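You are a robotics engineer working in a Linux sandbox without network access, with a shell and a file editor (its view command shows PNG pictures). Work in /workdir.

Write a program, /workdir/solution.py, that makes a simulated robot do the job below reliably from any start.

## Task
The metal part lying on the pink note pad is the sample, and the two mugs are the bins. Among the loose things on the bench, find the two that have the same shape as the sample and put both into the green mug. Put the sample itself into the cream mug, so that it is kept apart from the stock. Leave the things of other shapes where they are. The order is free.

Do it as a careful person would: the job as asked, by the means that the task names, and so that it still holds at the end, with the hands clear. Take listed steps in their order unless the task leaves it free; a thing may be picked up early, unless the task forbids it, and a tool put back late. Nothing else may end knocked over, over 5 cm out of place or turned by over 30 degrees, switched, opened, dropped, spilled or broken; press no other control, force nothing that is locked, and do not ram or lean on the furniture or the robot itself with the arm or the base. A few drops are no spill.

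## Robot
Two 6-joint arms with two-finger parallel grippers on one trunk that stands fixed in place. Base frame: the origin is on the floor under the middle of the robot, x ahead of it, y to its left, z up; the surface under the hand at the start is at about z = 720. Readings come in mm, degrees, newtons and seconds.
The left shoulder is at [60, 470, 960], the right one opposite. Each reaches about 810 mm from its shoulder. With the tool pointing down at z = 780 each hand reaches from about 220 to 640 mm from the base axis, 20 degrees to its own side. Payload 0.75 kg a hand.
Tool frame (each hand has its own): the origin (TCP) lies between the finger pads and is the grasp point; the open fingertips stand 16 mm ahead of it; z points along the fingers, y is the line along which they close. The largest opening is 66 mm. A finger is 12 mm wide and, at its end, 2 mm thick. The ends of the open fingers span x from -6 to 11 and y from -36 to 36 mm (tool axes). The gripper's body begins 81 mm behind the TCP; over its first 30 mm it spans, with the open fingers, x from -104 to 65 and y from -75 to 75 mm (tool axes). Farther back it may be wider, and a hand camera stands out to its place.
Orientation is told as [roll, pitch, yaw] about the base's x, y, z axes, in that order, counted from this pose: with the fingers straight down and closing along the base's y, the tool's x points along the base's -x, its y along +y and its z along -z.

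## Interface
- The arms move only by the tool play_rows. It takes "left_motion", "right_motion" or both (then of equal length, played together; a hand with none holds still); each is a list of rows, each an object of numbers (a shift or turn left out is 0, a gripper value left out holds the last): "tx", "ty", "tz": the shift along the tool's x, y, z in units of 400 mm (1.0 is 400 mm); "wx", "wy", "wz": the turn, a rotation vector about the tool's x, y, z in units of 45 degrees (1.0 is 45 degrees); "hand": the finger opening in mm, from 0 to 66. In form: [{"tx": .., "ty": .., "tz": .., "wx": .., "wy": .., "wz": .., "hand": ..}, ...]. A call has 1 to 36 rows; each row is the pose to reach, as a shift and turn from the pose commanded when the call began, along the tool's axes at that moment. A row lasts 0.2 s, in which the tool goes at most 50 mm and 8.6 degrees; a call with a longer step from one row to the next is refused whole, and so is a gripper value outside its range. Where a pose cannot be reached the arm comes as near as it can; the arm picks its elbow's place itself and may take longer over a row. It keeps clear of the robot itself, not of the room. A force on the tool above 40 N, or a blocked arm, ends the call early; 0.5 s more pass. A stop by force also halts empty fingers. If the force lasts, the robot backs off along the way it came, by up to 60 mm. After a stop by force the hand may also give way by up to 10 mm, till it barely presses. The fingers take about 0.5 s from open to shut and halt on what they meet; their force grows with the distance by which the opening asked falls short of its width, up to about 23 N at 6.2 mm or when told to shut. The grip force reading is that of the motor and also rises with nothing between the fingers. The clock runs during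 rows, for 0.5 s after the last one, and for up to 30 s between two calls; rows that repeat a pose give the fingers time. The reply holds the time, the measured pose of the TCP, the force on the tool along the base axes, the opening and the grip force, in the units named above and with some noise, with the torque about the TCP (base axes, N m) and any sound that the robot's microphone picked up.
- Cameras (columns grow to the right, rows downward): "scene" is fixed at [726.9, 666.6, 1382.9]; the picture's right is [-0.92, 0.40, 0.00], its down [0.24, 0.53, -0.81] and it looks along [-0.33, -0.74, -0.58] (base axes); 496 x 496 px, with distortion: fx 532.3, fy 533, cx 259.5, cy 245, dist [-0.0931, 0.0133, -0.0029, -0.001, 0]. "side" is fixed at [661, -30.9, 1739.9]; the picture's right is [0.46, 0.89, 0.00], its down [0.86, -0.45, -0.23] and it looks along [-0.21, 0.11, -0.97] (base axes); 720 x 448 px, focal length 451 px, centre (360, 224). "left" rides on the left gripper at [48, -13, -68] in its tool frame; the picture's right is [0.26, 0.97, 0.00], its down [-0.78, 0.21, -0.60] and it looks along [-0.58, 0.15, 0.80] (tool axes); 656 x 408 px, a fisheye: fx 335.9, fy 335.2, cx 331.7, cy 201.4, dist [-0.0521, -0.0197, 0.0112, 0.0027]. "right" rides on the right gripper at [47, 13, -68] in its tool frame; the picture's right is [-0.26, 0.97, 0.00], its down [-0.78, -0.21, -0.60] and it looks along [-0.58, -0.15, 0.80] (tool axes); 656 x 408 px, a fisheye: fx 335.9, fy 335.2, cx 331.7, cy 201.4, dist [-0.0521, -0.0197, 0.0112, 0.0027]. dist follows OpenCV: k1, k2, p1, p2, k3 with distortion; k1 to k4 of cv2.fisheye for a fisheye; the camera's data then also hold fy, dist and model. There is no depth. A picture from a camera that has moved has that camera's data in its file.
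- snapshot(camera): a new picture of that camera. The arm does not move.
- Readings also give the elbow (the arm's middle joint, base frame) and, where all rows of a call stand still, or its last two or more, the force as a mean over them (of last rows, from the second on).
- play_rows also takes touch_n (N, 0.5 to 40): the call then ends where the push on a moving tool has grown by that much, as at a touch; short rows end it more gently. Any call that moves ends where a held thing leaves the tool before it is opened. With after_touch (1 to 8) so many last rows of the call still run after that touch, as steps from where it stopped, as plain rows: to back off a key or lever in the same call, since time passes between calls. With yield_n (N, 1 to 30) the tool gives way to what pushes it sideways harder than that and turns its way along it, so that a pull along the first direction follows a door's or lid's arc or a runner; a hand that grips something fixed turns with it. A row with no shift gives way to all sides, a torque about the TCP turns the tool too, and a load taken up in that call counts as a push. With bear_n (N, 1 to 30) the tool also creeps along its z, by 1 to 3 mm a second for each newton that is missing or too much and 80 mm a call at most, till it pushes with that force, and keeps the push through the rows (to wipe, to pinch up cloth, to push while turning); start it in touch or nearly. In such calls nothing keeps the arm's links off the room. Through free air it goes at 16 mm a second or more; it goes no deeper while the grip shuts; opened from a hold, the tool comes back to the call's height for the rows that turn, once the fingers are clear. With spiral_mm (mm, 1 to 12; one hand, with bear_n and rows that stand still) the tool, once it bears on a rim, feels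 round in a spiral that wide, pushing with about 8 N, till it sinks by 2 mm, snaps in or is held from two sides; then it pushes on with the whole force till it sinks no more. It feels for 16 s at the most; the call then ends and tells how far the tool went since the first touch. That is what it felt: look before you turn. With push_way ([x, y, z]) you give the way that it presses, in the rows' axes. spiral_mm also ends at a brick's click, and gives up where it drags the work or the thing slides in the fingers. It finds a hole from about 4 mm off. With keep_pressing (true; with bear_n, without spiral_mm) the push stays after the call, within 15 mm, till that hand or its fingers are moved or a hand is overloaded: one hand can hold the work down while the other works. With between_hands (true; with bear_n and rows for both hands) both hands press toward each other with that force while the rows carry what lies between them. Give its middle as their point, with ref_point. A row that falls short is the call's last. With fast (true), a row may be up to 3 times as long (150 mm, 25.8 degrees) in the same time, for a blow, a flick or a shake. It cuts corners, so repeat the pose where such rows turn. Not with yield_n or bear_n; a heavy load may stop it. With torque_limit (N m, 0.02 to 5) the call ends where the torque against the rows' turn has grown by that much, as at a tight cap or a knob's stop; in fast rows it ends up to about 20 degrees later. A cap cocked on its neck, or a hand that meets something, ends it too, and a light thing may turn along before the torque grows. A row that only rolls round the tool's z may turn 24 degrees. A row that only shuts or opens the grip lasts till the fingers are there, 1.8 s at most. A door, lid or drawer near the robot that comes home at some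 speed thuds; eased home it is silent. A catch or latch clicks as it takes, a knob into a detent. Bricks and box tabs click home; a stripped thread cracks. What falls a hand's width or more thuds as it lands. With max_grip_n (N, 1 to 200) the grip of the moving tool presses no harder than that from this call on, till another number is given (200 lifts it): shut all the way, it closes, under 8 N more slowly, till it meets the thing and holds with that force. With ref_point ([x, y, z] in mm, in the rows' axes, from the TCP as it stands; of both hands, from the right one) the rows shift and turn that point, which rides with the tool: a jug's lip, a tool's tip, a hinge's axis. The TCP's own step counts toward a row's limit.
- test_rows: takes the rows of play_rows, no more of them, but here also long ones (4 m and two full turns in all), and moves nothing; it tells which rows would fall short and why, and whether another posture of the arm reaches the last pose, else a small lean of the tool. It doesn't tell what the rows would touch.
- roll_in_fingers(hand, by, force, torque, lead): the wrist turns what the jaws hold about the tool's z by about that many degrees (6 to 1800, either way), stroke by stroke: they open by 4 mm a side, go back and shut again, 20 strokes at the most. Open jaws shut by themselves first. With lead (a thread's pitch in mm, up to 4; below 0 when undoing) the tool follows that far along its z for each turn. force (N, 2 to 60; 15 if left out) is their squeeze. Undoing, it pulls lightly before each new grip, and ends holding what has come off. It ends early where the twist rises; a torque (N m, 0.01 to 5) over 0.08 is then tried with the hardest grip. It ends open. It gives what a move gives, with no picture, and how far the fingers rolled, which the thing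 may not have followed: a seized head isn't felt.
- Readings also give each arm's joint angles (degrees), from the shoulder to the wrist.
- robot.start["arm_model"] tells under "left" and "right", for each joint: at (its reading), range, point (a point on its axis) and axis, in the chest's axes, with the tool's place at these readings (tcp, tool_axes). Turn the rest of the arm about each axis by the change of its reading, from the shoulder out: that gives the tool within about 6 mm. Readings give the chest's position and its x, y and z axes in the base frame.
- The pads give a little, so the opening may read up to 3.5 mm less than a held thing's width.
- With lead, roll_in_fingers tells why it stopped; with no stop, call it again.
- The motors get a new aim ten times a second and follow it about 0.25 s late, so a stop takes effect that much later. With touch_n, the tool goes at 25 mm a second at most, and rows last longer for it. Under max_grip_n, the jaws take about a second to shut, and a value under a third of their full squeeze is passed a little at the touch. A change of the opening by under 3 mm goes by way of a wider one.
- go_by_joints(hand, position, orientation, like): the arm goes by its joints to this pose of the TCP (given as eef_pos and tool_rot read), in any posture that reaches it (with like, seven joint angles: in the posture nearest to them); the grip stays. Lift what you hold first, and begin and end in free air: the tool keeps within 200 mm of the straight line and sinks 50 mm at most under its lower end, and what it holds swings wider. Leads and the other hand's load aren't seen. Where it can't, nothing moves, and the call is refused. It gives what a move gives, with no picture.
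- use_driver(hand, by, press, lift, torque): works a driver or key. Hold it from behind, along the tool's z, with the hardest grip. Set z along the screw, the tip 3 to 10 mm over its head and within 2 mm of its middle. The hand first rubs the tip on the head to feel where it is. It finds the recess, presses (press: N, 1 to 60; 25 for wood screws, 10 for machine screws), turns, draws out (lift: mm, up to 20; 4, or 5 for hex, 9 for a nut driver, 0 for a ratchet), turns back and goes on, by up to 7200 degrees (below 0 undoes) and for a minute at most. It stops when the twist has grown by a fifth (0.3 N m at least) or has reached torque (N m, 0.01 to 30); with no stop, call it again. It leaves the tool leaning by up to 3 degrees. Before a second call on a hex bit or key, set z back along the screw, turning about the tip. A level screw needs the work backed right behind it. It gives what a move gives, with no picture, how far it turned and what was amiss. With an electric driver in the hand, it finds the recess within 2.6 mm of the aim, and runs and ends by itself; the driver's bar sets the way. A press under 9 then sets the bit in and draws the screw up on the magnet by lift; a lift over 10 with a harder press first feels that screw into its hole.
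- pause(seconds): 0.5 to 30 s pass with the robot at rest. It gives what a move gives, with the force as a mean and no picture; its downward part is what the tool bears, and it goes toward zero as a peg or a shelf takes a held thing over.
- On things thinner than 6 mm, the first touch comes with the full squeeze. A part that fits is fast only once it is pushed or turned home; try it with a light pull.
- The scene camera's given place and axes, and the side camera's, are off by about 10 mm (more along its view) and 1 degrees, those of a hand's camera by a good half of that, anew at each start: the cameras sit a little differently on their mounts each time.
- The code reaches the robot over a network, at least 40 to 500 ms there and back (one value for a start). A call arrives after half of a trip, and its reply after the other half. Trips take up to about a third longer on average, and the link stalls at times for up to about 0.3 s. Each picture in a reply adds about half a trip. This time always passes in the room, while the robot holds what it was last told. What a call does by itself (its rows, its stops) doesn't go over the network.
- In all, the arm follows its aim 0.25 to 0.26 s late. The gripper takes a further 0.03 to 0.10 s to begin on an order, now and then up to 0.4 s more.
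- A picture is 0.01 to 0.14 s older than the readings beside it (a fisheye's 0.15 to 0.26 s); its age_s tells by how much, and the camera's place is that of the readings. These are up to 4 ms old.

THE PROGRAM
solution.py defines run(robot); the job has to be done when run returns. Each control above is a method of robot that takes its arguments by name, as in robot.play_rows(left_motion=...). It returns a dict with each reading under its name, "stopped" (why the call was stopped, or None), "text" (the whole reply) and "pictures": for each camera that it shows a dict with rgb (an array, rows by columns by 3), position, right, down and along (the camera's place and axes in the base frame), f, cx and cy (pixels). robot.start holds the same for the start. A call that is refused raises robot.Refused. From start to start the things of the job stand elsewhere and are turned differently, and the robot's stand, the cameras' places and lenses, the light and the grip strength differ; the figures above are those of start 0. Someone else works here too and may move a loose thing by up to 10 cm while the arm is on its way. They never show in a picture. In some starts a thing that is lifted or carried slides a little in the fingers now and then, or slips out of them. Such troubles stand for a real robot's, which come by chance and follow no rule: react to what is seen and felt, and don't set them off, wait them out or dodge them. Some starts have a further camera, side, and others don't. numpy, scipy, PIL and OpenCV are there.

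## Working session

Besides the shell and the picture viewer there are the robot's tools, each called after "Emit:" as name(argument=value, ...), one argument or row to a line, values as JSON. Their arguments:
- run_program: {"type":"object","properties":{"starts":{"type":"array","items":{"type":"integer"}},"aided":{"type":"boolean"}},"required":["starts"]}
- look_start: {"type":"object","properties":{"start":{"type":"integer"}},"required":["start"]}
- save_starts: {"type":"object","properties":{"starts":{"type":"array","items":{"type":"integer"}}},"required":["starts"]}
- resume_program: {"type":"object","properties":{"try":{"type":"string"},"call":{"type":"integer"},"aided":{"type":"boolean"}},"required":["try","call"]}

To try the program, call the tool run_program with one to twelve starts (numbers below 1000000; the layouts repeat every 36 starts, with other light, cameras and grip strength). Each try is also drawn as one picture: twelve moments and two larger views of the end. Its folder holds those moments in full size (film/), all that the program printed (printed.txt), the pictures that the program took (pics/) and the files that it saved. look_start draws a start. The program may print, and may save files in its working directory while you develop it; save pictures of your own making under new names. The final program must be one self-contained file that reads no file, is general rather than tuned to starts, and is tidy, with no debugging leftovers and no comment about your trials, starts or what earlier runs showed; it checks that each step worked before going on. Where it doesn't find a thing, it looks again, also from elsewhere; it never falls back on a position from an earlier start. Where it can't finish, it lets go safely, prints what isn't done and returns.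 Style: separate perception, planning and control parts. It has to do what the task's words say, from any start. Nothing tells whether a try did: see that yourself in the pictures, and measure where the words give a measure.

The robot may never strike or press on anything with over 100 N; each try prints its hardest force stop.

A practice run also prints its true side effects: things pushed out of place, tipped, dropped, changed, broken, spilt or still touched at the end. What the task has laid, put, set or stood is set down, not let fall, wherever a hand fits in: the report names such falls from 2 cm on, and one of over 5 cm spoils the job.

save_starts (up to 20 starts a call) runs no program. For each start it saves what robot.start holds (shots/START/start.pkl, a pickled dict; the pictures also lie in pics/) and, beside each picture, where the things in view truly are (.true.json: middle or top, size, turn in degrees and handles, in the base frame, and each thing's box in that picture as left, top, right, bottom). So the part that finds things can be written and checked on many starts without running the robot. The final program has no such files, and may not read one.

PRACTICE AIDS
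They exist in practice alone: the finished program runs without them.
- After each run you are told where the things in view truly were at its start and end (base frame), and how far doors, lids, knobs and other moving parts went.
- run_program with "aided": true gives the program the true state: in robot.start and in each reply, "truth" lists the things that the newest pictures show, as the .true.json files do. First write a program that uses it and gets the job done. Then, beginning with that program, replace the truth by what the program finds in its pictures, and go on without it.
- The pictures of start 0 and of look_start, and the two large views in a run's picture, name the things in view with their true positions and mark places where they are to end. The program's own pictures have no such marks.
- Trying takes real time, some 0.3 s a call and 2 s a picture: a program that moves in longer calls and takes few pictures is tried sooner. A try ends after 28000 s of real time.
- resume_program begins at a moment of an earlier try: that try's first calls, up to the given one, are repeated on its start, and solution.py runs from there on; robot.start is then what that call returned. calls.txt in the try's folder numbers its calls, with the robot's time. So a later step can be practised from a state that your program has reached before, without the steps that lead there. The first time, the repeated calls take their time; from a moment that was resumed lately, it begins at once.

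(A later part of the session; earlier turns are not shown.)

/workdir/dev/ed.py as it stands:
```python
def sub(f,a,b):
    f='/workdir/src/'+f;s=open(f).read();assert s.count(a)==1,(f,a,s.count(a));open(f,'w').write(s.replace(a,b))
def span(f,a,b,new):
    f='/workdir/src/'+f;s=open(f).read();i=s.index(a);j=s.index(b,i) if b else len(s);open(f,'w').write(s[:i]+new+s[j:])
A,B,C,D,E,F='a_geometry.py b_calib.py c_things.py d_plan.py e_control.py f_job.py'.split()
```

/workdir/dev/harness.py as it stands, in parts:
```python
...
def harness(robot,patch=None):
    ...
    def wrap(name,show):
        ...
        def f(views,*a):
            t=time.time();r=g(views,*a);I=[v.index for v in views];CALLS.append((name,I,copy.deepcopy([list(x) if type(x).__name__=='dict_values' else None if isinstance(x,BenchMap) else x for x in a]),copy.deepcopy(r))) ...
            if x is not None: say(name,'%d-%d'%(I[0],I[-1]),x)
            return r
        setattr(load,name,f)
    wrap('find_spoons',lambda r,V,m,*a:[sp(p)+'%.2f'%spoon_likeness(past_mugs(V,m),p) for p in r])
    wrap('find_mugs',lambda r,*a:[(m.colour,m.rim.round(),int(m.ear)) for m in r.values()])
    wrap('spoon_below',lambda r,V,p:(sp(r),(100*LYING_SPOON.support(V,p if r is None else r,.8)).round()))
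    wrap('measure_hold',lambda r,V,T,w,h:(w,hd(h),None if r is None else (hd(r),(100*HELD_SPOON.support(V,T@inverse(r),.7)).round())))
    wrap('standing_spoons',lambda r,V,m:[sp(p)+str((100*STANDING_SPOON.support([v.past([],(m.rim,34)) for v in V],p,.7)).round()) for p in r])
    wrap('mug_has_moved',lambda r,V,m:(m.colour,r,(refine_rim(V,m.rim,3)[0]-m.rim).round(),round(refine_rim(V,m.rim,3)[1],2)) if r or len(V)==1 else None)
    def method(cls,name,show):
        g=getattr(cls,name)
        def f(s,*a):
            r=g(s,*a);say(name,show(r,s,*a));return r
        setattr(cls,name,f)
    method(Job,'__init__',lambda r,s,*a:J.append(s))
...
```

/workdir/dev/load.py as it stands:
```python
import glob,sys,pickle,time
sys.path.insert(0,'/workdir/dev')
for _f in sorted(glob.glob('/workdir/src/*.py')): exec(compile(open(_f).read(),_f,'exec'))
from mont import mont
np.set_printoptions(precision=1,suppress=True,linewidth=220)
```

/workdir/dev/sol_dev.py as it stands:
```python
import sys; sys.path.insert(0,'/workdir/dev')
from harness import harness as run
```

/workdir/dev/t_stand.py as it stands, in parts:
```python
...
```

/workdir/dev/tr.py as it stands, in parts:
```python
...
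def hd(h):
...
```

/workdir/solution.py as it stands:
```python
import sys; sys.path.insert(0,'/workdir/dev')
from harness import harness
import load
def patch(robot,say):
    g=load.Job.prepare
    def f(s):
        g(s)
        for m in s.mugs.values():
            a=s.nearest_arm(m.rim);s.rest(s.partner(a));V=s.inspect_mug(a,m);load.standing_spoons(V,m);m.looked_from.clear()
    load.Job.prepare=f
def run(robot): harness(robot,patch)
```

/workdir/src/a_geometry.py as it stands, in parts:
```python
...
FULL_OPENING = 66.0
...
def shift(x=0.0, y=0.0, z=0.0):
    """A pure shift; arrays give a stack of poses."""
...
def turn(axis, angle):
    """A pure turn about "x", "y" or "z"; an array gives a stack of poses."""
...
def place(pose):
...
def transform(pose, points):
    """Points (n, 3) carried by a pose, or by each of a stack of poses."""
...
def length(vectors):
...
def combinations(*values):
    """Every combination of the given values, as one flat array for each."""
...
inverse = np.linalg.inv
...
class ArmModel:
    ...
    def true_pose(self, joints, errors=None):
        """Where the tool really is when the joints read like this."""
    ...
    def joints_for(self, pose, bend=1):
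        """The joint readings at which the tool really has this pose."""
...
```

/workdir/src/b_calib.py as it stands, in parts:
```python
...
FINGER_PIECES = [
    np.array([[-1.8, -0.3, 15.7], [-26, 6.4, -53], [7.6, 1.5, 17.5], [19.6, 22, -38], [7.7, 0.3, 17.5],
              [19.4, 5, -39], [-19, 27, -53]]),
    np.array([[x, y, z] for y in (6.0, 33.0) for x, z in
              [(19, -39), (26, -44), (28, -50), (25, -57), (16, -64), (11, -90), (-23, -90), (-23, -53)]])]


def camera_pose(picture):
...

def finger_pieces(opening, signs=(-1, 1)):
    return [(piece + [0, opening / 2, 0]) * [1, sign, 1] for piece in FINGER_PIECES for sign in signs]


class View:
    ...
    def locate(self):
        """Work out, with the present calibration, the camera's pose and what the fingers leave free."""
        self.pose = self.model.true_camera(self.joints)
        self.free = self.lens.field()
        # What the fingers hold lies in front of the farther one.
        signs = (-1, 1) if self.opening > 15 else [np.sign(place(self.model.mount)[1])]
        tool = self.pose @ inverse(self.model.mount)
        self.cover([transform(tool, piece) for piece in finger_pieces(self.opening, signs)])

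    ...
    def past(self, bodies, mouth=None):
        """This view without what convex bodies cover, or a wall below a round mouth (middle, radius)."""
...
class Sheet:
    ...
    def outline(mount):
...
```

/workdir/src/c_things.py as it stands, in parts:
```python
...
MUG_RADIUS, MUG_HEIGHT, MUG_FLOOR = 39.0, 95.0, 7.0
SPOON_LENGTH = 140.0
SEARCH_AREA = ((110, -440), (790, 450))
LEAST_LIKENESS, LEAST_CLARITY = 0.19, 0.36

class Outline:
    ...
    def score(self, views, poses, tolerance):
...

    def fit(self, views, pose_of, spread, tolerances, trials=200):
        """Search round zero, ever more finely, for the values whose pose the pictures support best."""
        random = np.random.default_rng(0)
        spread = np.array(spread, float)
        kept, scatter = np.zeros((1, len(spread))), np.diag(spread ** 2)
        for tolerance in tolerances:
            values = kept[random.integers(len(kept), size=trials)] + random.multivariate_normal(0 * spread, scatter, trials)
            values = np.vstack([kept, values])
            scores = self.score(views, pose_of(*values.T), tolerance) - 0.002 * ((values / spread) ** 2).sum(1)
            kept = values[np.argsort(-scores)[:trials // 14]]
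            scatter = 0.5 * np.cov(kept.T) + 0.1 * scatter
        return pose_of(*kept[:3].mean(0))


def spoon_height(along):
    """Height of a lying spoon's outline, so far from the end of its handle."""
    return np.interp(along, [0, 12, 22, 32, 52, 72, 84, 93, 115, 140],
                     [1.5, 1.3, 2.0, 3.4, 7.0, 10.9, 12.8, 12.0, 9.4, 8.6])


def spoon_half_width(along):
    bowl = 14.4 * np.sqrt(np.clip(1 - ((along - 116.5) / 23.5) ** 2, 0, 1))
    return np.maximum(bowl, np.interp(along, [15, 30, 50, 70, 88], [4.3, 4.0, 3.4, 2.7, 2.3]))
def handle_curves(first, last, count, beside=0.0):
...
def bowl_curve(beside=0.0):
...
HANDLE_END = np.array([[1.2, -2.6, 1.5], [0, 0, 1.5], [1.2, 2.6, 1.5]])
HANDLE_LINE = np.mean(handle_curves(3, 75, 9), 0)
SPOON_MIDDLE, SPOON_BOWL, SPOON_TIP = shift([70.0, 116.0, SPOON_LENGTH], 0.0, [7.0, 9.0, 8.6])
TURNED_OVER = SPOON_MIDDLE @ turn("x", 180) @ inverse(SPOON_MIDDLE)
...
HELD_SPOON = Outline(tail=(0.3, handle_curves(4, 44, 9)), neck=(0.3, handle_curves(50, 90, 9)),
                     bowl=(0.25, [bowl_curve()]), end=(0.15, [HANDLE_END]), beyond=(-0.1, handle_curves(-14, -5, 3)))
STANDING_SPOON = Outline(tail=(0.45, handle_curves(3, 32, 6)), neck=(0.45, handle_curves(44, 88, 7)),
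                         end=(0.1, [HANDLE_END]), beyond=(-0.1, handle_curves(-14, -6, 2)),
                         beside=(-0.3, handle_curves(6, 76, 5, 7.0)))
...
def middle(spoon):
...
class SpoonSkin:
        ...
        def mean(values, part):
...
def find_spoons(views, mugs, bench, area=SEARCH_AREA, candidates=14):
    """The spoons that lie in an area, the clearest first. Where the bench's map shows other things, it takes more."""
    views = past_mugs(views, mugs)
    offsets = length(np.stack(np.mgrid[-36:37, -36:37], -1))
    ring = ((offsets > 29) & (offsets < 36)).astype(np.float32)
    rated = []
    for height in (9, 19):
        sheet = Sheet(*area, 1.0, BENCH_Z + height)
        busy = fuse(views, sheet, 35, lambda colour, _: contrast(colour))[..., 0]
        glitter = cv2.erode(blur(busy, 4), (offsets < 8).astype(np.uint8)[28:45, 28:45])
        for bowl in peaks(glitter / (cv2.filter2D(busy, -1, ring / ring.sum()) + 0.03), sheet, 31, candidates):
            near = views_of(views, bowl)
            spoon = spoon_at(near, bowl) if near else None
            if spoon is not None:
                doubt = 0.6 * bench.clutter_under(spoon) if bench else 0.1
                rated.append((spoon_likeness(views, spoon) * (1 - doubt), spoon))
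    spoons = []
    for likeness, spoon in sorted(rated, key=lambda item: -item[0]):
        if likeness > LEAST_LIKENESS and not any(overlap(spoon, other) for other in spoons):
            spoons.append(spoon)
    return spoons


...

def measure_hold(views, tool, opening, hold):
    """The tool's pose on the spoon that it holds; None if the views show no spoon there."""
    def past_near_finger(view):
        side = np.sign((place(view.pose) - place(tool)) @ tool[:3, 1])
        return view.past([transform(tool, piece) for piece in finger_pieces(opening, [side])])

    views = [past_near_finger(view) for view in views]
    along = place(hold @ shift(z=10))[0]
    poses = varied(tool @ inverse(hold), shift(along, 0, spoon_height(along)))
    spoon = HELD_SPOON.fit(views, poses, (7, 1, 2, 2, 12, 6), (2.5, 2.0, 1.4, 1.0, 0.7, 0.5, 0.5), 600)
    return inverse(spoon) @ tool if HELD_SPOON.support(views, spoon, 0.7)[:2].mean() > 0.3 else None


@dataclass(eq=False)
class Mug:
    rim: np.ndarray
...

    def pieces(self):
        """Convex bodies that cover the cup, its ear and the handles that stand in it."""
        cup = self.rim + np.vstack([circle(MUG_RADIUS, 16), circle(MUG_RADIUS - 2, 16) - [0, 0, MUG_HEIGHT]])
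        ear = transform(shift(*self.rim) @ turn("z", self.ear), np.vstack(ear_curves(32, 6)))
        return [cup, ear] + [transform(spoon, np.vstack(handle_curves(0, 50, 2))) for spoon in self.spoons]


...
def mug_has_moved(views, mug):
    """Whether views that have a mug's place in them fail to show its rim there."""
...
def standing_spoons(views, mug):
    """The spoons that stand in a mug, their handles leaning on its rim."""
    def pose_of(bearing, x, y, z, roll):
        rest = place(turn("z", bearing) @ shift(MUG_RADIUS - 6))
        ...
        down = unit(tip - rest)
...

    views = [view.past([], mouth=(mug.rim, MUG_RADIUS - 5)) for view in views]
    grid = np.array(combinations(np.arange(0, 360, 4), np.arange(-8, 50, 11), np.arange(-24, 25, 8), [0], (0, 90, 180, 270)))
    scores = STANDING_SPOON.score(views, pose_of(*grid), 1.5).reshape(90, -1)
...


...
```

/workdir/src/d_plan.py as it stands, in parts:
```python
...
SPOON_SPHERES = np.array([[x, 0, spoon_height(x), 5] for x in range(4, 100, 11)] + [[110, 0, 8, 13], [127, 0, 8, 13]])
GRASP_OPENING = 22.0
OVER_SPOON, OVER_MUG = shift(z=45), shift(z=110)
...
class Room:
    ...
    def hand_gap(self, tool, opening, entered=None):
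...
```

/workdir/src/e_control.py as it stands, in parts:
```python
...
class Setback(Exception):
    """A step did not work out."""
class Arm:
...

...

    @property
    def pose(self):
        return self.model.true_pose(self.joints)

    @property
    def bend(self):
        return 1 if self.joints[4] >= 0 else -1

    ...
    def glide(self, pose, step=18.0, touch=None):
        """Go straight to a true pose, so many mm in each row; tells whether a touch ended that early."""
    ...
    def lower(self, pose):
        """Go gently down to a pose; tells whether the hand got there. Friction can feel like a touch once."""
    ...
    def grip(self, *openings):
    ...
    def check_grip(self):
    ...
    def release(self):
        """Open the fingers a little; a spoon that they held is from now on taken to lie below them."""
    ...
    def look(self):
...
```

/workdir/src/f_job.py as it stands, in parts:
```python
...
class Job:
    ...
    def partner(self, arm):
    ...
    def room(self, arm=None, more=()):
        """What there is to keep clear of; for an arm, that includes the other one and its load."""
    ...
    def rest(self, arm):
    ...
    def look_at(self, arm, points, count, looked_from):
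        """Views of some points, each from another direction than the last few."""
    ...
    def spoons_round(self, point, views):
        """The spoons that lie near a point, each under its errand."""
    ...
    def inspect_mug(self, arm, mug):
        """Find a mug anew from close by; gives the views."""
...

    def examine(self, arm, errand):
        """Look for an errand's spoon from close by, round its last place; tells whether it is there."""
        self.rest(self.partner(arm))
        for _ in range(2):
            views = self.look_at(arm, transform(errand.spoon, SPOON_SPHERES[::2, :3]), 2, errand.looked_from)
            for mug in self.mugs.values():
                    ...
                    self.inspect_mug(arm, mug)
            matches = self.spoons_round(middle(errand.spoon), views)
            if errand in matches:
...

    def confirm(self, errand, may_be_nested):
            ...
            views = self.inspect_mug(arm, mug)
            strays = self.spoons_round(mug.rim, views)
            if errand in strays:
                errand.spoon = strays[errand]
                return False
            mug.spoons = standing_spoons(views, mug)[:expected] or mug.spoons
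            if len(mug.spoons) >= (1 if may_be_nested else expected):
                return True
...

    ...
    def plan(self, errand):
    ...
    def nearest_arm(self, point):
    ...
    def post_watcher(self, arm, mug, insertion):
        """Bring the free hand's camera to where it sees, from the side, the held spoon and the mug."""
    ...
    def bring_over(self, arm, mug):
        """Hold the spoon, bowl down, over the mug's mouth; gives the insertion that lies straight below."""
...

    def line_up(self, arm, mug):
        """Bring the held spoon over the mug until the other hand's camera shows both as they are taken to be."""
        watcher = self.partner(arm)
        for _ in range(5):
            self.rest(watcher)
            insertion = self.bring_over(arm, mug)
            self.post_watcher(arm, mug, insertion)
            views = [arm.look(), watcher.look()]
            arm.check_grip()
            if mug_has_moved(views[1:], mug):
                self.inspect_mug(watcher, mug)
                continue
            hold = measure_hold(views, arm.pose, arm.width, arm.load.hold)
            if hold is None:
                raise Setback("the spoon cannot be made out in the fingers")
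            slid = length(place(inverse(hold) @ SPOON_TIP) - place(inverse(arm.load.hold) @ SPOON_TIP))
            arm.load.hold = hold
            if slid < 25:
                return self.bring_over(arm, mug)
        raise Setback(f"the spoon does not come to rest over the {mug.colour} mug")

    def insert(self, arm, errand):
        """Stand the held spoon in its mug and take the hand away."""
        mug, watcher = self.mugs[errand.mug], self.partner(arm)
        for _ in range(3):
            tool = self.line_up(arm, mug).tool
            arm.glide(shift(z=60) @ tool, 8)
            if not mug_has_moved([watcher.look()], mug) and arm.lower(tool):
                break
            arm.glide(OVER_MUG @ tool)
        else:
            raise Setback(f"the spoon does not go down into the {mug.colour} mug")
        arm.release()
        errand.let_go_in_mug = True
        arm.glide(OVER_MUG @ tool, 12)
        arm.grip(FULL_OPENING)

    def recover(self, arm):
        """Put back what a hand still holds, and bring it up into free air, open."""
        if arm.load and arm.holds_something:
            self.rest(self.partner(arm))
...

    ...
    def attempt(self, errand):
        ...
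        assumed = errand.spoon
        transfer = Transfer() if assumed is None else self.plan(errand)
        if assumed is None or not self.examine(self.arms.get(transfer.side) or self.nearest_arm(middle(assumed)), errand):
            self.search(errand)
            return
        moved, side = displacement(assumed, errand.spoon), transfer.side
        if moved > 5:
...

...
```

View /tmp/a.png

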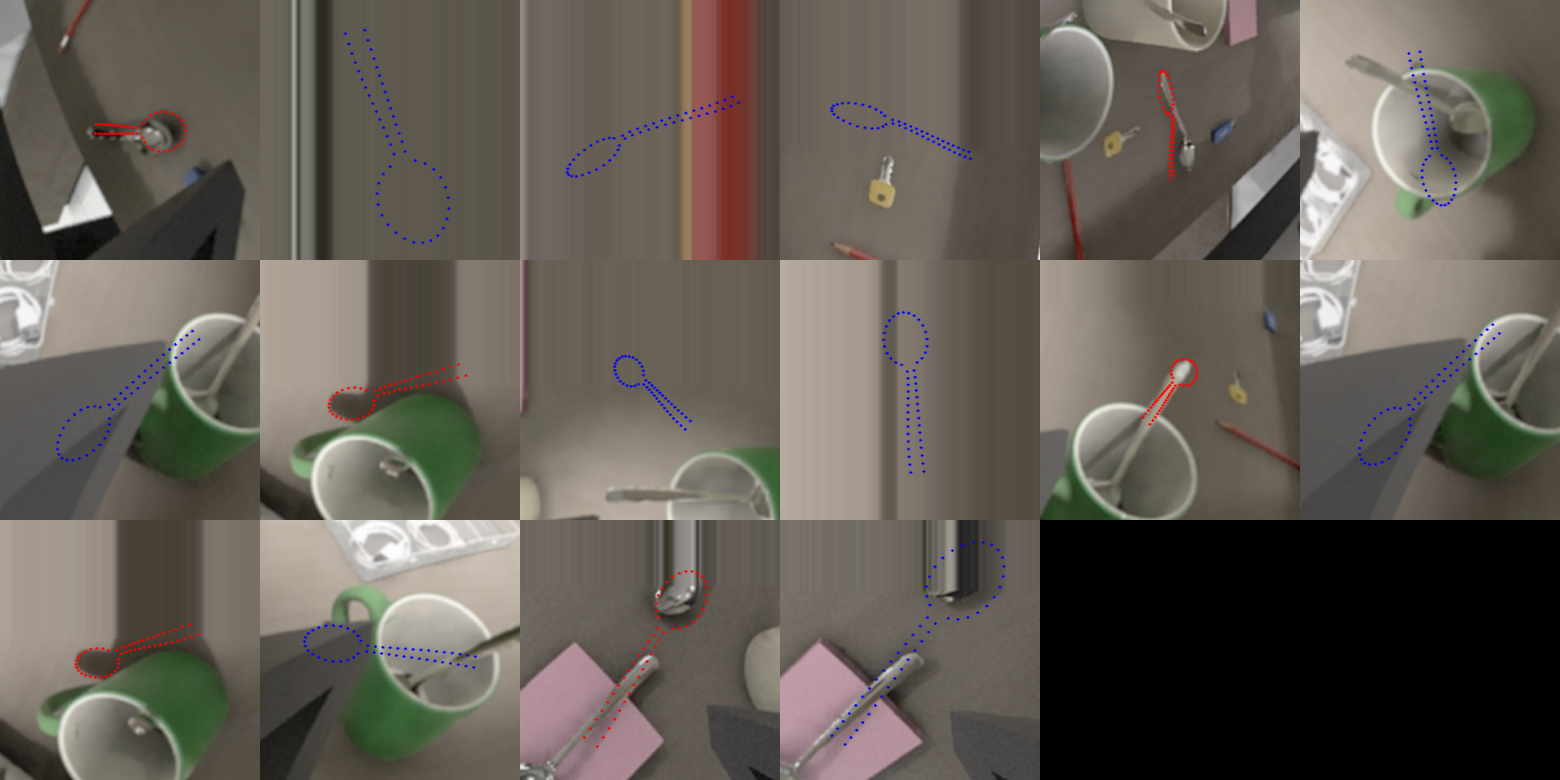

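```bash
cd /workdir/dev; python - <<'E'
from ed import *
sub(F,'''            strays = self.spoons_round(mug.rim, views)
            if errand in strays:
                errand.spoon = strays[errand]
                return False
            mug.spoons = standing_spoons(views, mug)[:expected] or mug.spoons
''','''            standing = standing_spoons(views, mug)[:expected]
            stray = self.spoons_round(mug.rim, views).get(errand)
            if stray is not None and self.examine(arm, errand, stray):
                return False
            mug.spoons = standing or mug.spoons
''')
sub(F,'''    def examine(self, arm, errand):
        """Look for an errand's spoon from close by, round its last place; tells whether it is there."""''','''    def examine(self, arm, errand, guess):
        """Look for an errand's spoon from close by, round a guessed pose; tells whether it is there."""''')
sub(F,"self.look_at(arm, transform(errand.spoon, SPOON_SPHERES[::2, :3]), 2","self.look_at(arm, transform(guess, SPOON_SPHERES[::2, :3]), 2")
sub(F,"self.spoons_round(middle(errand.spoon), views)","self.spoons_round(middle(guess), views)")
sub(F,'''        transfer = Transfer() if assumed is None else self.plan(errand)
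        if assumed is None or not self.examine(self.arms.get(transfer.side) or self.nearest_arm(middle(assumed)), errand):
            self.search(errand)
            return
''','''        if assumed is None:
            self.search(errand)
            return
        transfer = self.plan(errand)
        if not self.examine(self.arms.get(transfer.side) or self.nearest_arm(middle(assumed)), errand, assumed):
            self.search(errand)
            return
''')
span(C,'def measure_hold(','@dataclass(eq=False)\nclass Mug','''class HandView:
    """A picture of the other hand, judged in that hand's frame, less the edges that a backdrop shows too."""

    def __init__(self, view, tool, opening, backdrop, mouth=None):
        self.view = view.past([transform(tool, piece) for piece in finger_pieces(opening) + [PALM]], mouth)
        self.tool, self.backdrop = tool, backdrop

    def edge_support(self, points, tangents, tolerance):
        curves = transform(self.tool, points), tangents @ self.tool[:3, :3].T
        support, seen = self.view.edge_support(*curves, tolerance)
        return support - np.maximum(self.backdrop.edge_support(*curves, tolerance)[0], 0) * seen, seen


def measure_hold(views, hold, swing=100):
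    """The tool's pose on a spoon that may have slid and swung in the fingers; None if no spoon shows there."""
    def pose_of(pitch, along, up, yaw, roll):
        return (pads @ turn("y", pitch) @ shift(z=up) @ turn("z", yaw) @ turn("x", roll)
                @ shift(-along, 0, -spoon_height(along)))

    pads = (shift(3, 0, 11) @ turn("y", -np.degrees(np.arctan2(hold[0, 2], hold[0, 0])))
            @ turn("x", 0 if hold[1, 1] > 0 else 180))
    grid = np.arange(-swing, swing + 1, 2.5), np.arange(4, 92, 5), np.arange(-12, 13, 3), [0], [0]
    fitted = HELD_SPOON.search(views, pose_of, grid, (3, 6, 2, 2, 7))
    spoon = max(fitted, key=lambda spoon: HELD_SPOON.score(views, spoon, 0.7))
    return inverse(spoon) if HELD_SPOON.score(views, spoon, 0.7) > 0.25 else None


''')
sub(C,'''        return pose_of(*kept[:3].mean(0))
''','''        return pose_of(*kept[:3].mean(0))

    def search(self, views, pose_of, grid, spread, count=6):
        """Poses fitted from the best points of a grid of values: those that peak along its first axis."""
        values = np.stack(np.meshgrid(*grid, indexing="ij"), -1).reshape(len(grid[0]), -1, len(grid))
        scores = np.array([self.score(views, pose_of(*row.T), 1.5) for row in values])
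        best = scores.max(1)
        tops = np.flatnonzero(best == ndimage.maximum_filter1d(best, 5))
        starts = [values[row, scores[row].argmax()] for row in sorted(tops, key=lambda row: -best[row])[:count]]
        return [self.fit(views, pose_of, spread, (1.5, 1.0, 0.7, 0.7), start=start) for start in starts]
''')
sub(C,'''    def fit(self, views, pose_of, spread, tolerances, trials=200):
        """Search round zero, ever more finely,''','''    def fit(self, views, pose_of, spread, tolerances, trials=200, start=0.0):
        """Search round a start, ever more finely,''')
sub(C,'''            values = kept[random.integers(len(kept), size=trials)] + random.multivariate_normal(0 * spread, scatter, trials)
            values = np.vstack([kept, values])
            scores = self.score(views, pose_of(*values.T), tolerance) - 0.002 * ((values / spread) ** 2).sum(1)
''','''            steps = random.multivariate_normal(0 * spread, scatter, trials)
            values = np.vstack([kept, kept[random.integers(len(kept), size=trials)] + steps])
            scores = self.score(views, pose_of(*(start + values).T), tolerance) - 0.002 * length(values / spread) ** 2
''')
sub(C,"return pose_of(*kept[:3].mean(0))\n\n    def search","return pose_of(*start + kept[:3].mean(0))\n\n    def search")
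span(C,"    grid = np.array(combinations(np.arange(0, 360, 4), np.arange(-8","    spoons = []\n    for spoon in sorted(fitted",'''    grid = np.arange(0, 360, 4), np.arange(-8, 50, 11), np.arange(-24, 25, 8), [0], (0, 90, 180, 270)
    fitted = STANDING_SPOON.search(views, pose_of, grid, (3, 7, 6, 3, 40))
''')
sub(C,"view.past([], mouth=(mug.rim, MUG_RADIUS - 5))","view.past([], mug.mouth)")
sub(C,'''    def pieces(self):
        """Convex bodies that cover the cup''','''    @property
    def mouth(self):
        return self.rim, MUG_RADIUS - 5

    def pieces(self):
        """Convex bodies that cover the cup''')
sub(C,'''                     bowl=(0.25, [bowl_curve()]), end=(0.15, [HANDLE_END]), beyond=(-0.1, handle_curves(-14, -5, 3)))''','''                     bowl=(0.2, [bowl_curve()]), keel=(0.1, [KEEL]), end=(0.1, [HANDLE_END]),
                     beyond=(-0.15, handle_curves(-16, -5, 3)), ahead=(-0.15, handle_curves(145, 156, 3)))''')
sub(C,"HANDLE_LINE = np.mean(handle_curves(3, 75, 9), 0)\n","KEEL = np.array([[100, 0, 4.5], [106, 0, 1.8], [112, 0, 0.4], [118, 0, 0], [124, 0, 0.6], [130, 0, 2.1], [135, 0, 4.4]])\n")
sub(B,'''        # What the fingers hold lies in front of the farther one.
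        signs = (-1, 1) if self.opening > 15 else [np.sign(place(self.model.mount)[1])]
''','')
sub(B,"finger_pieces(self.opening, signs)","finger_pieces(self.opening)")
sub(B,'''def finger_pieces(opening, signs=(-1, 1)):
    return [(piece + [0, opening / 2, 0]) * [1, sign, 1] for piece in FINGER_PIECES for sign in signs]''','''def finger_pieces(opening):
    return [(piece + [0, opening / 2, 0]) * [1, sign, 1] for piece in FINGER_PIECES for sign in (-1, 1)]''')
sub(B,'''(-23, -90), (-23, -53)]])]
''','''(-23, -90), (-23, -53)]])]
PALM = np.array(combinations((-32, 32), (-75, 75), (-70, -200)), float).T
''')
span(F,'    def line_up(','    def recover(','''    def line_up(self, arm, mug):
        """Bring the held spoon over the mug until the other hand's camera shows both as they are taken to be.

        Gives the tool's pose in the mug and a picture from that camera with the spoon out of that line.
        """
        watcher = self.partner(arm)
        for _ in range(5):
            self.rest(watcher)
            self.post_watcher(arm, mug, self.bring_over(arm, mug))
            over, first = arm.pose, watcher.look()
            if mug_has_moved([first], mug):
                self.inspect_mug(watcher, mug)
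                continue
            arm.glide(plan_sway(arm.model, self.room(arm), arm.joints, arm.load.hold))
            second = watcher.look()
            arm.check_grip()
            views = [HandView(first, over, arm.width, second), HandView(second, arm.pose, arm.width, first)]
            hold = measure_hold(views, arm.load.hold)
            if hold is None:
                raise Setback("the spoon cannot be made out in the fingers")
            slid = length(place(inverse(hold) @ SPOON_TIP) - place(inverse(arm.load.hold) @ SPOON_TIP))
            arm.load.hold = hold
            if slid < 25:
                return self.bring_over(arm, mug).tool, second
        raise Setback(f"the spoon does not come to rest over the {mug.colour} mug")

    def has_entered(self, arm, mug, backdrop):
        """Whether the other hand's camera shows the held spoon's bowl in the mug's mouth."""
        view = self.partner(arm).look()
        arm.check_grip()
        hold = measure_hold([HandView(view, arm.pose, arm.width, backdrop, mug.mouth)], arm.load.hold)
        return (hold is not None and not mug_has_moved([view], mug)
                and length((place(arm.pose @ inverse(hold) @ SPOON_BOWL) - mug.rim)[:2]) < MUG_RADIUS - 10)

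    def insert(self, arm, errand):
        """Stand the held spoon in its mug and take the hand away."""
        mug = self.mugs[errand.mug]
        for _ in range(3):
            tool, backdrop = self.line_up(arm, mug)
            arm.glide(shift(z=60) @ tool, 8)
            if self.has_entered(arm, mug, backdrop) and arm.lower(tool):
                break
            arm.glide(OVER_MUG @ tool)
        else:
            raise Setback(f"the spoon does not go down into the {mug.colour} mug")
        arm.release()
        errand.let_go_in_mug = True
        arm.glide(OVER_MUG @ tool, 12)
        arm.grip(FULL_OPENING)

''')
sub(D,'''@dataclass(eq=False)
class Transfer:''','''def plan_sway(model, room, joints, hold):
    """A tool pose near the present one that swings the hanging spoon clear of its own outline."""
    tool = model.true_pose(joints)
    pivot = shift(*place(inverse(hold) @ shift(SPOON_LENGTH + 60)))
    tools = tool @ pivot @ turn("y", [-8, 8]) @ inverse(pivot)
    slack = model.slack(model.joints_for(tools, 1 if joints[4] >= 0 else -1))
    return tools[np.minimum(3 * slack, room.hand_gap(tools, GRASP_OPENING)).argmax()]


@dataclass(eq=False)
class Transfer:''')
s=open('harness.py').read()
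s=s.replace("I=[v.index for v in views];CALLS.append((name,I,copy.deepcopy([","I=[getattr(v,'view',v).index for v in views];CALLS.append((name,I,([[(v.tool,v.backdrop.index,v.view.mouth) for v in views]] if name=='measure_hold' else [])+copy.deepcopy([")
i=s.index("    wrap('measure_hold'");j=s.index("\n",i)
s=s[:i]+"    wrap('measure_hold',lambda r,V,h:(hd(h),None if r is None else (hd(r),round(HELD_SPOON.score(V,inverse(r),.7),2),(100*HELD_SPOON.support(V,inverse(r),.7)).round(),min([round(length(t['centre']-middle(V[-1].tool@inverse(r)))) for t in robot.truth or [] if t['name']=='teaspoon']+[999]))))"+s[j:]
open('harness.py','w').write(s)
E
grep -n "HANDLE_LINE" ../src/*.py; cat spy.py; python t_stand.py 15_10 15_11 15_12 15_13 15_14 15_17 15_20 15_21 | cut -c1-150
```

```text
from tr import *
class Spy:
    def __init__(s,r): s.r=r;s.start=r.start;s.Refused=r.Refused;s.truth=r.start.get('truth');s.log=open('spy.txt','w');s.n=0
    def __getattr__(s,n):
        def f(**k):
            o=getattr(s.r,n)(**k);s.n+=1
            if 'truth' in o: s.truth=o['truth']
            if n=='snapshot': s.pic=o['pictures'][k['camera']]
            else: s.last=o
            sd=k.get('hand',k.get('camera',list(k)[0])).split('_')[0]
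            print(s.n,n,sd,o.get('time_s'),o['stopped'] or '',*[o.get(sd+x,'') for x in('_eef_pos','_force','_gripper_width')],*[(t['name'][0],*map(int,t['centre']),int(t['yaw']),t['tilt']) for t in o.get('truth',[]) if t['name'] in('mug','teaspoon')],file=s.log,flush=True)
            return o
        return f
def hold(d,t,r=0,f=0): return shift(x=d)@turn('x',r)@turn('y',-t)@turn('x',180)@turn('z',f)@inverse(FINGERTIP)
15_10 18 0
15_10 21 0
15_10 30 1 +0.57(46 70 48 0 0)
15_10 39 1 +0.55(52 58 35 0 0) +0.30(19 53 0 0 4)
15_10 48 2 +0.47(60 44 42 0 11) F0.28(17 51 37 12 5)
15_11 18 0
15_11 21 0
15_11 33 1 +0.52(47 57 29 0 0)
15_11 45 1 +0.58(49 69 23 0 0)
15_11 54 2 +0.50(43 63 31 2 5)
15_12 18 0
15_12 21 0
15_12 30 1 +0.51(47 55 33 0 0) F0.34(20 57 4 1 1)
15_12 39 1 +0.66(60 71 44 2 0) F0.36(21 62 2 0 0)
15_12 53 2 +0.67(65 72 35 5 5) +0.57(78 41 48 0 0) +0.32(30 33 0 0 0)
15_13 18 0 F0.37(44 39 20 1 12)
15_13 21 0
15_13 30 1 +0.69(58 81 43 0 1) F0.29(17 52 14 0 3) F0.27(36 20 17 2 0)
15_13 89 1 +0.59(57 74 34 8 17)
15_13 126 2 +0.52(45 65 13 0 6)
15_13 129 2 +0.59(64 61 19 0 11)
15_13 154 2 +0.58(61 76 35 30 25)
15_14 18 0 F0.29(13 67 10 0 0)
15_14 21 0 F0.32(36 33 54 24 6)
15_14 30 1 +0.49(38 64 61 0 0)
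15_14 52 1 +0.66(66 64 21 2 0)
15_14 61 2 +0.54(58 51 43 0 1) +0.50(52 47 32 0 0) F0.29(22 47 22 7 10) F0.28(19 44 11 0 4)
15_17 18 0
15_17 21 0
15_17 36 1 +0.64(58 70 28 0 0)
15_17 57 1 +0.48(40 60 50 0 3)
15_17 66 2 +0.65(69 66 24 0 6) +0.62(65 58 73 0 0) F0.32(15 73 0 0 3)
15_20 18 0
15_20 21 0 F0.28(24 30 16 5 0)
15_20 41 1 +0.60(55 65 18 0 0)
15_20 50 1 +0.61(60 63 54 1 3) F0.28(26 29 4 0 0)
15_20 64 2 +0.54(52 54 63 0 0) +0.46(61 42 51 1 12)
15_21 18 0
15_21 21 0
15_21 30 1 +0.57(48 66 44 1 0)
15_21 39 1 +0.46(41 51 46 0 0)
15_21 51 2 +0.48(35 69 60 0 5) +0.47(44 51 40 0 3)
```

```bash
cd /workdir/dev; python - <<'E'
from ed import *
sub(C,"LEAST_CLARITY = 0.19, 0.36","LEAST_CLARITY = 0.19, 0.38")
sub(C,'''    pads = (shift(3, 0, 11) @ turn("y", -np.degrees(np.arctan2(hold[0, 2], hold[0, 0])))
            @ turn("x", 0 if hold[1, 1] > 0 else 180))
    grid = np.arange(-swing, swing + 1, 2.5), np.arange(4, 92, 5), np.arange(-12, 13, 3), [0], [0]
''','''    pads = shift(3, 0, 11) @ turn("y", -np.degrees(np.arctan2(hold[0, 2], hold[0, 0])))
    grid = np.arange(-105, 106, 2.5), np.arange(4, 92, 5), np.arange(-12, 13, 3), [0], (0, 180)
''')
sub(C,"def measure_hold(views, hold, swing=100):","def measure_hold(views, hold):")
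E
cp sol_dev.py ../solution.py
```

```text
(no output)
```

Emit:
run_program(
  starts=[20,22,23,25,26,28],
  aided=true,
)

```text
start 20: the program ran to its end; ended at 420 s after 280 calls; force stops 0; side effects: none; picture: runs/016_start20/film.png
truly, at the start (base frame, mm): teaspoon middle [367.0, 190.0, 727.0], turned 157.0 degrees; mug middle [548.0, 81.0, 767.0], turned -127.0 degrees; teaspoon middle [268.0, -29.0, 727.0], turned 71.0 degrees; teaspoon middle [445.0, -220.0, 736.0], turned -90.0 degrees; mug middle [607.0, -137.0, 767.0], turned -122.0 degrees; marker pen middle [350.0, 290.0, 729.0], turned -10.0 degrees; pencil middle [310.0, 100.0, 724.0], turned -5.0 degrees; usb stick middle [295.0, -170.0, 724.0], turned -90.0 degrees; room key middle [365.0, 20.0, 721.0], turned -90.0 degrees; sticky notes middle [445.0, -220.0, 725.0], turned -90.0 degrees; front left coiled white cable wide plug middle [656.0, 189.0, 735.0], turned 36.0 degrees; coiled ivory cable small plug middle [668.0, 104.0, 732.0], turned -163.0 degrees; front left coiled white cable small plug middle [680.0, 211.0, 734.0], turned 56.0 degrees; front left coiled white cable middle [676.0, 188.0, 727.0]; coiled ivory cable middle [687.0, 126.0, 727.0]; coiled ivory cable wide plug middle [708.0, 121.0, 735.0], turned -150.0 degrees
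truly, at the end (base frame, mm): teaspoon middle [560.0, 86.0, 786.0], turned 117.0 degrees; mug middle [548.0, 81.0, 767.0], turned -127.0 degrees; teaspoon middle [567.0, 79.0, 789.0], turned 126.0 degrees; teaspoon middle [622.0, -101.0, 791.0], turned -115.0 degrees; mug middle [607.0, -137.0, 767.0], turned -122.0 degrees; marker pen middle [350.0, 290.0, 729.0], turned -10.0 degrees
truly, parts that move: left bench drawer slides from 0 (shut) to 360 (open) mm: 0 at the start, 0 to 0 on the way, 0 at the end; right bench drawer slides from 0 (shut) to 360 (open) mm: 0 at the start, 0 to 0 on the way, 0 at the end; right lamp switch turns from -7 (shut) to 7 (open) degrees: 7 at the start, 7 to 7 on the way, 7 at the end
175 the second matching spoon is no longer under the hand.
205 the left arm stopped: stopped (left hand): the held thing left the tool
233 the left fingers stand 0.0 mm apart, which is no spoon's handle.

start 22: the program ran to its end; ended at 444 s after 310 calls; force stops 0; side effects: none; picture: runs/016_start22/film.png
truly, at the start (base frame, mm): teaspoon middle [235.0, 167.0, 727.0], turned 8.0 degrees; mug middle [485.0, 137.0, 767.0], turned 30.0 degrees; teaspoon middle [255.0, -59.0, 727.0], turned -1.0 degrees; teaspoon middle [395.0, -220.0, 736.0], turned -90.0 degrees; mug middle [589.0, -107.0, 767.0], turned 35.0 degrees; pencil middle [260.0, 100.0, 724.0], turned -5.0 degrees; room key middle [315.0, 20.0, 721.0], turned -90.0 degrees; usb stick middle [245.0, -170.0, 724.0], turned -90.0 degrees; sticky notes middle [395.0, -220.0, 725.0], turned -90.0 degrees; marker pen middle [300.0, 290.0, 729.0], turned -10.0 degrees
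truly, at the end (base frame, mm): teaspoon middle [493.0, 136.0, 793.0], turned -171.0 degrees; mug middle [485.0, 137.0, 767.0], turned 30.0 degrees; teaspoon middle [462.0, 105.0, 793.0], turned 68.0 degrees; teaspoon middle [577.0, -95.0, 791.0], turned -98.0 degrees; mug middle [589.0, -107.0, 767.0], turned 35.0 degrees; marker pen middle [300.0, 290.0, 729.0], turned -10.0 degrees; sticky notes middle [401.0, -218.0, 725.0], turned -90.0 degrees
truly, parts that move: right lamp switch turns from -7 (shut) to 7 (open) degrees: 7 at the start, 7 to 7 on the way, 7 at the end; left lamp switch turns from -7 (shut) to 7 (open) degrees: -7 at the start, -7 to -7 on the way, -7 at the end
59 3 things look like the sample.
174 the first matching spoon is no longer under the hand.

start 23: the program ran to its end; ended at 340 s after 200 calls; force stops 0; side effects: none; picture: runs/016_start23/film.png
truly, at the start (base frame, mm): teaspoon middle [292.0, 271.0, 727.0], turned 175.0 degrees; mug middle [453.0, 321.0, 767.0], turned -125.0 degrees; teaspoon middle [342.0, 55.0, 727.0], turned -4.0 degrees; teaspoon middle [395.0, -120.0, 736.0], turned -90.0 degrees; mug middle [483.0, 100.0, 767.0], turned 109.0 degrees; sticky notes middle [395.0, -120.0, 725.0], turned -90.0 degrees; usb stick middle [245.0, -70.0, 724.0], turned -90.0 degrees; room key middle [315.0, 120.0, 721.0], turned -90.0 degrees; pencil middle [260.0, 200.0, 724.0], turned -5.0 degrees; marker pen middle [300.0, 390.0, 729.0], turned -10.0 degrees; coiled ivory cable small plug middle [618.0, 204.0, 732.0], turned -163.0 degrees; front left coiled white cable wide plug middle [606.0, 289.0, 735.0], turned 36.0 degrees
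truly, at the end (base frame, mm): teaspoon middle [485.0, 332.0, 791.0], turned 155.0 degrees; mug middle [453.0, 321.0, 767.0], turned -125.0 degrees; teaspoon middle [461.0, 311.0, 793.0], turned 78.0 degrees; teaspoon middle [492.0, 105.0, 791.0], turned -103.0 degrees; mug middle [483.0, 100.0, 767.0], turned 109.0 degrees; marker pen middle [300.0, 390.0, 729.0], turned -10.0 degrees; right white pillow middle [630.0, -556.0, 794.0]
truly, parts that move: right lamp switch turns from -7 (shut) to 7 (open) degrees: 7 at the start, 7 to 7 on the way, 7 at the end

start 25: the program ran to its end; ended at 326 s after 221 calls; force stops 0; side effects: none; picture: runs/016_start25/film.png
truly, at the start (base frame, mm): teaspoon middle [328.0, 258.0, 727.0], turned 6.0 degrees; mug middle [499.0, 160.0, 767.0], turned 129.0 degrees; teaspoon middle [303.0, -17.0, 727.0], turned -157.0 degrees; teaspoon middle [395.0, -170.0, 736.0], turned -90.0 degrees; mug middle [551.0, -23.0, 767.0], turned -102.0 degrees; sticky notes middle [395.0, -170.0, 725.0], turned -90.0 degrees; usb stick middle [245.0, -120.0, 724.0], turned -90.0 degrees; pencil middle [260.0, 150.0, 724.0], turned -5.0 degrees; room key middle [315.0, 70.0, 721.0], turned -90.0 degrees; marker pen middle [300.0, 340.0, 729.0], turned -10.0 degrees; front left coiled white cable wide plug middle [606.0, 239.0, 735.0], turned 36.0 degrees; coiled ivory cable small plug middle [618.0, 154.0, 732.0], turned -163.0 degrees; front left coiled white cable middle [626.0, 238.0, 727.0]; coiled ivory cable middle [637.0, 176.0, 727.0]; front left coiled white cable small plug middle [630.0, 261.0, 734.0], turned 56.0 degrees; coiled ivory cable wide plug middle [658.0, 171.0, 735.0], turned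 -150.0 degrees
truly, at the end (base frame, mm): teaspoon middle [503.0, 121.0, 791.0], turned 84.0 degrees; mug middle [496.0, 155.0, 767.0], turned 136.0 degrees; teaspoon middle [525.0, 143.0, 787.0], turned 136.0 degrees; teaspoon middle [568.0, 14.0, 791.0], turned -126.0 degrees; mug middle [551.0, -23.0, 767.0], turned -102.0 degrees; marker pen middle [300.0, 340.0, 729.0], turned -10.0 degrees; right white pillow middle [630.0, -606.0, 794.0]
truly, parts that move: right lamp switch turns from -7 (shut) to 7 (open) degrees: 7 at the start, 7 to 7 on the way, 7 at the end; left lamp switch turns from -7 (shut) to 7 (open) degrees: -7 at the start, -7 to -7 on the way, -7 at the end
118 the first matching spoon is no longer under the hand.

start 26: the program ran to its end; ended at 380 s after 214 calls; force stops 0; side effects: none; picture: runs/016_start26/film.png
truly, at the start (base frame, mm): teaspoon middle [315.0, 226.0, 727.0], turned -32.0 degrees; mug middle [544.0, 211.0, 767.0], turned -107.0 degrees; teaspoon middle [280.0, 42.0, 727.0], turned -165.0 degrees; teaspoon middle [445.0, -170.0, 736.0], turned -90.0 degrees; mug middle [584.0, -33.0, 767.0], turned 74.0 degrees; usb stick middle [295.0, -120.0, 724.0], turned -90.0 degrees; sticky notes middle [445.0, -170.0, 725.0], turned -90.0 degrees; room key middle [365.0, 70.0, 721.0], turned -90.0 degrees; pencil middle [310.0, 150.0, 724.0], turned -5.0 degrees; marker pen middle [350.0, 340.0, 729.0], turned -10.0 degrees
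truly, at the end (base frame, mm): teaspoon middle [565.0, 233.0, 788.0], turned -144.0 degrees; mug middle [544.0, 211.0, 767.0], turned -106.0 degrees; teaspoon middle [563.0, 243.0, 790.0], turned -130.0 degrees; teaspoon middle [585.0, -21.0, 796.0], turned -94.0 degrees; mug middle [584.0, -33.0, 767.0], turned 74.0 degrees; marker pen middle [350.0, 340.0, 729.0], turned -10.0 degrees
truly, parts that move: left bench drawer slides from 0 (shut) to 360 (open) mm: 0 at the start, 0 to 0 on the way, 0 at the end; right bench drawer slides from 0 (shut) to 360 (open) mm: 0 at the start, 0 to 0 on the way, 0 at the end

start 28: the program ran to its end; ended at 354 s after 269 calls; force stops 1, the hardest at 40 N; side effects: none; picture: runs/016_start28/film.png
truly, at the start (base frame, mm): teaspoon middle [424.0, 245.0, 727.0], turned -39.0 degrees; mug middle [489.0, 122.0, 767.0], turned -7.0 degrees; teaspoon middle [244.0, 38.0, 727.0], turned -107.0 degrees; teaspoon middle [395.0, -170.0, 736.0], turned -90.0 degrees; mug middle [430.0, 20.0, 767.0], turned 179.0 degrees; sticky notes middle [395.0, -170.0, 725.0], turned -90.0 degrees; usb stick middle [245.0, -120.0, 724.0], turned -90.0 degrees; room key middle [315.0, 70.0, 721.0], turned -90.0 degrees; marker pen middle [300.0, 340.0, 729.0], turned -10.0 degrees; pencil middle [260.0, 150.0, 724.0], turned -5.0 degrees; front left coiled white cable wide plug middle [606.0, 239.0, 735.0], turned 36.0 degrees; front left coiled white cable small plug middle [630.0, 261.0, 734.0], turned 56.0 degrees; front left coiled white cable middle [626.0, 238.0, 727.0]; coiled ivory cable small plug middle [618.0, 154.0, 732.0], turned -163.0 degrees; coiled ivory cable middle [637.0, 176.0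, 727.0]; back left coiled white cable small plug middle [666.0, 258.0, 737.0], turned 152.0 degrees
truly, at the end (base frame, mm): teaspoon middle [461.0, 106.0, 791.0], turned 66.0 degrees; mug middle [489.0, 122.0, 767.0], turned -7.0 degrees; teaspoon middle [200.0, 62.0, 727.0], turned -111.0 degrees; teaspoon middle [443.0, 44.0, 792.0], turned -84.0 degrees; mug middle [430.0, 20.0, 767.0], turned 179.0 degrees; marker pen middle [300.0, 340.0, 729.0], turned -10.0 degrees
truly, parts that move: right lamp switch turns from -7 (shut) to 7 (open) degrees: 7 at the start, 7 to 7 on the way, 7 at the end; left lamp switch turns from -7 (shut) to 7 (open) degrees: -7 at the start, -7 to -7 on the way, -7 at the end
120 the left fingers stand 0.0 mm apart, which is no spoon's handle.
121 While recovering: the left arm stopped: stopped in row 1 (left hand): the force on the tool passed its limit at 40 N (the readings
131 neither arm can take the first matching spoon to its mug.
137 neither arm can take the first matching spoon to its mug.
143 neither arm can take the first matching spoon to its mug.
149 neither arm can take the first matching spoon to its mug.
156 neither arm can take the first matching spoon to its mug.
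162 neither arm can take the first matching spoon to its mug.
169 neither arm can take the first matching spoon to its mug.
175 neither arm can take the first matching spoon to its mug.
182 neither arm can take the first matching spoon to its mug.
188 neither arm can take the first matching spoon to its mug.
195 neither arm can take the first matching spoon to its mug.
201 neither arm can take the first matching spoon to its mug.
208 neither arm can take the first matching spoon to its mug.
214 neither arm can take the first matching spoon to its mug.
221 neither arm can take the first matching spoon to its mug.
269 NOT done: the first matching spoon into the green mug.
```

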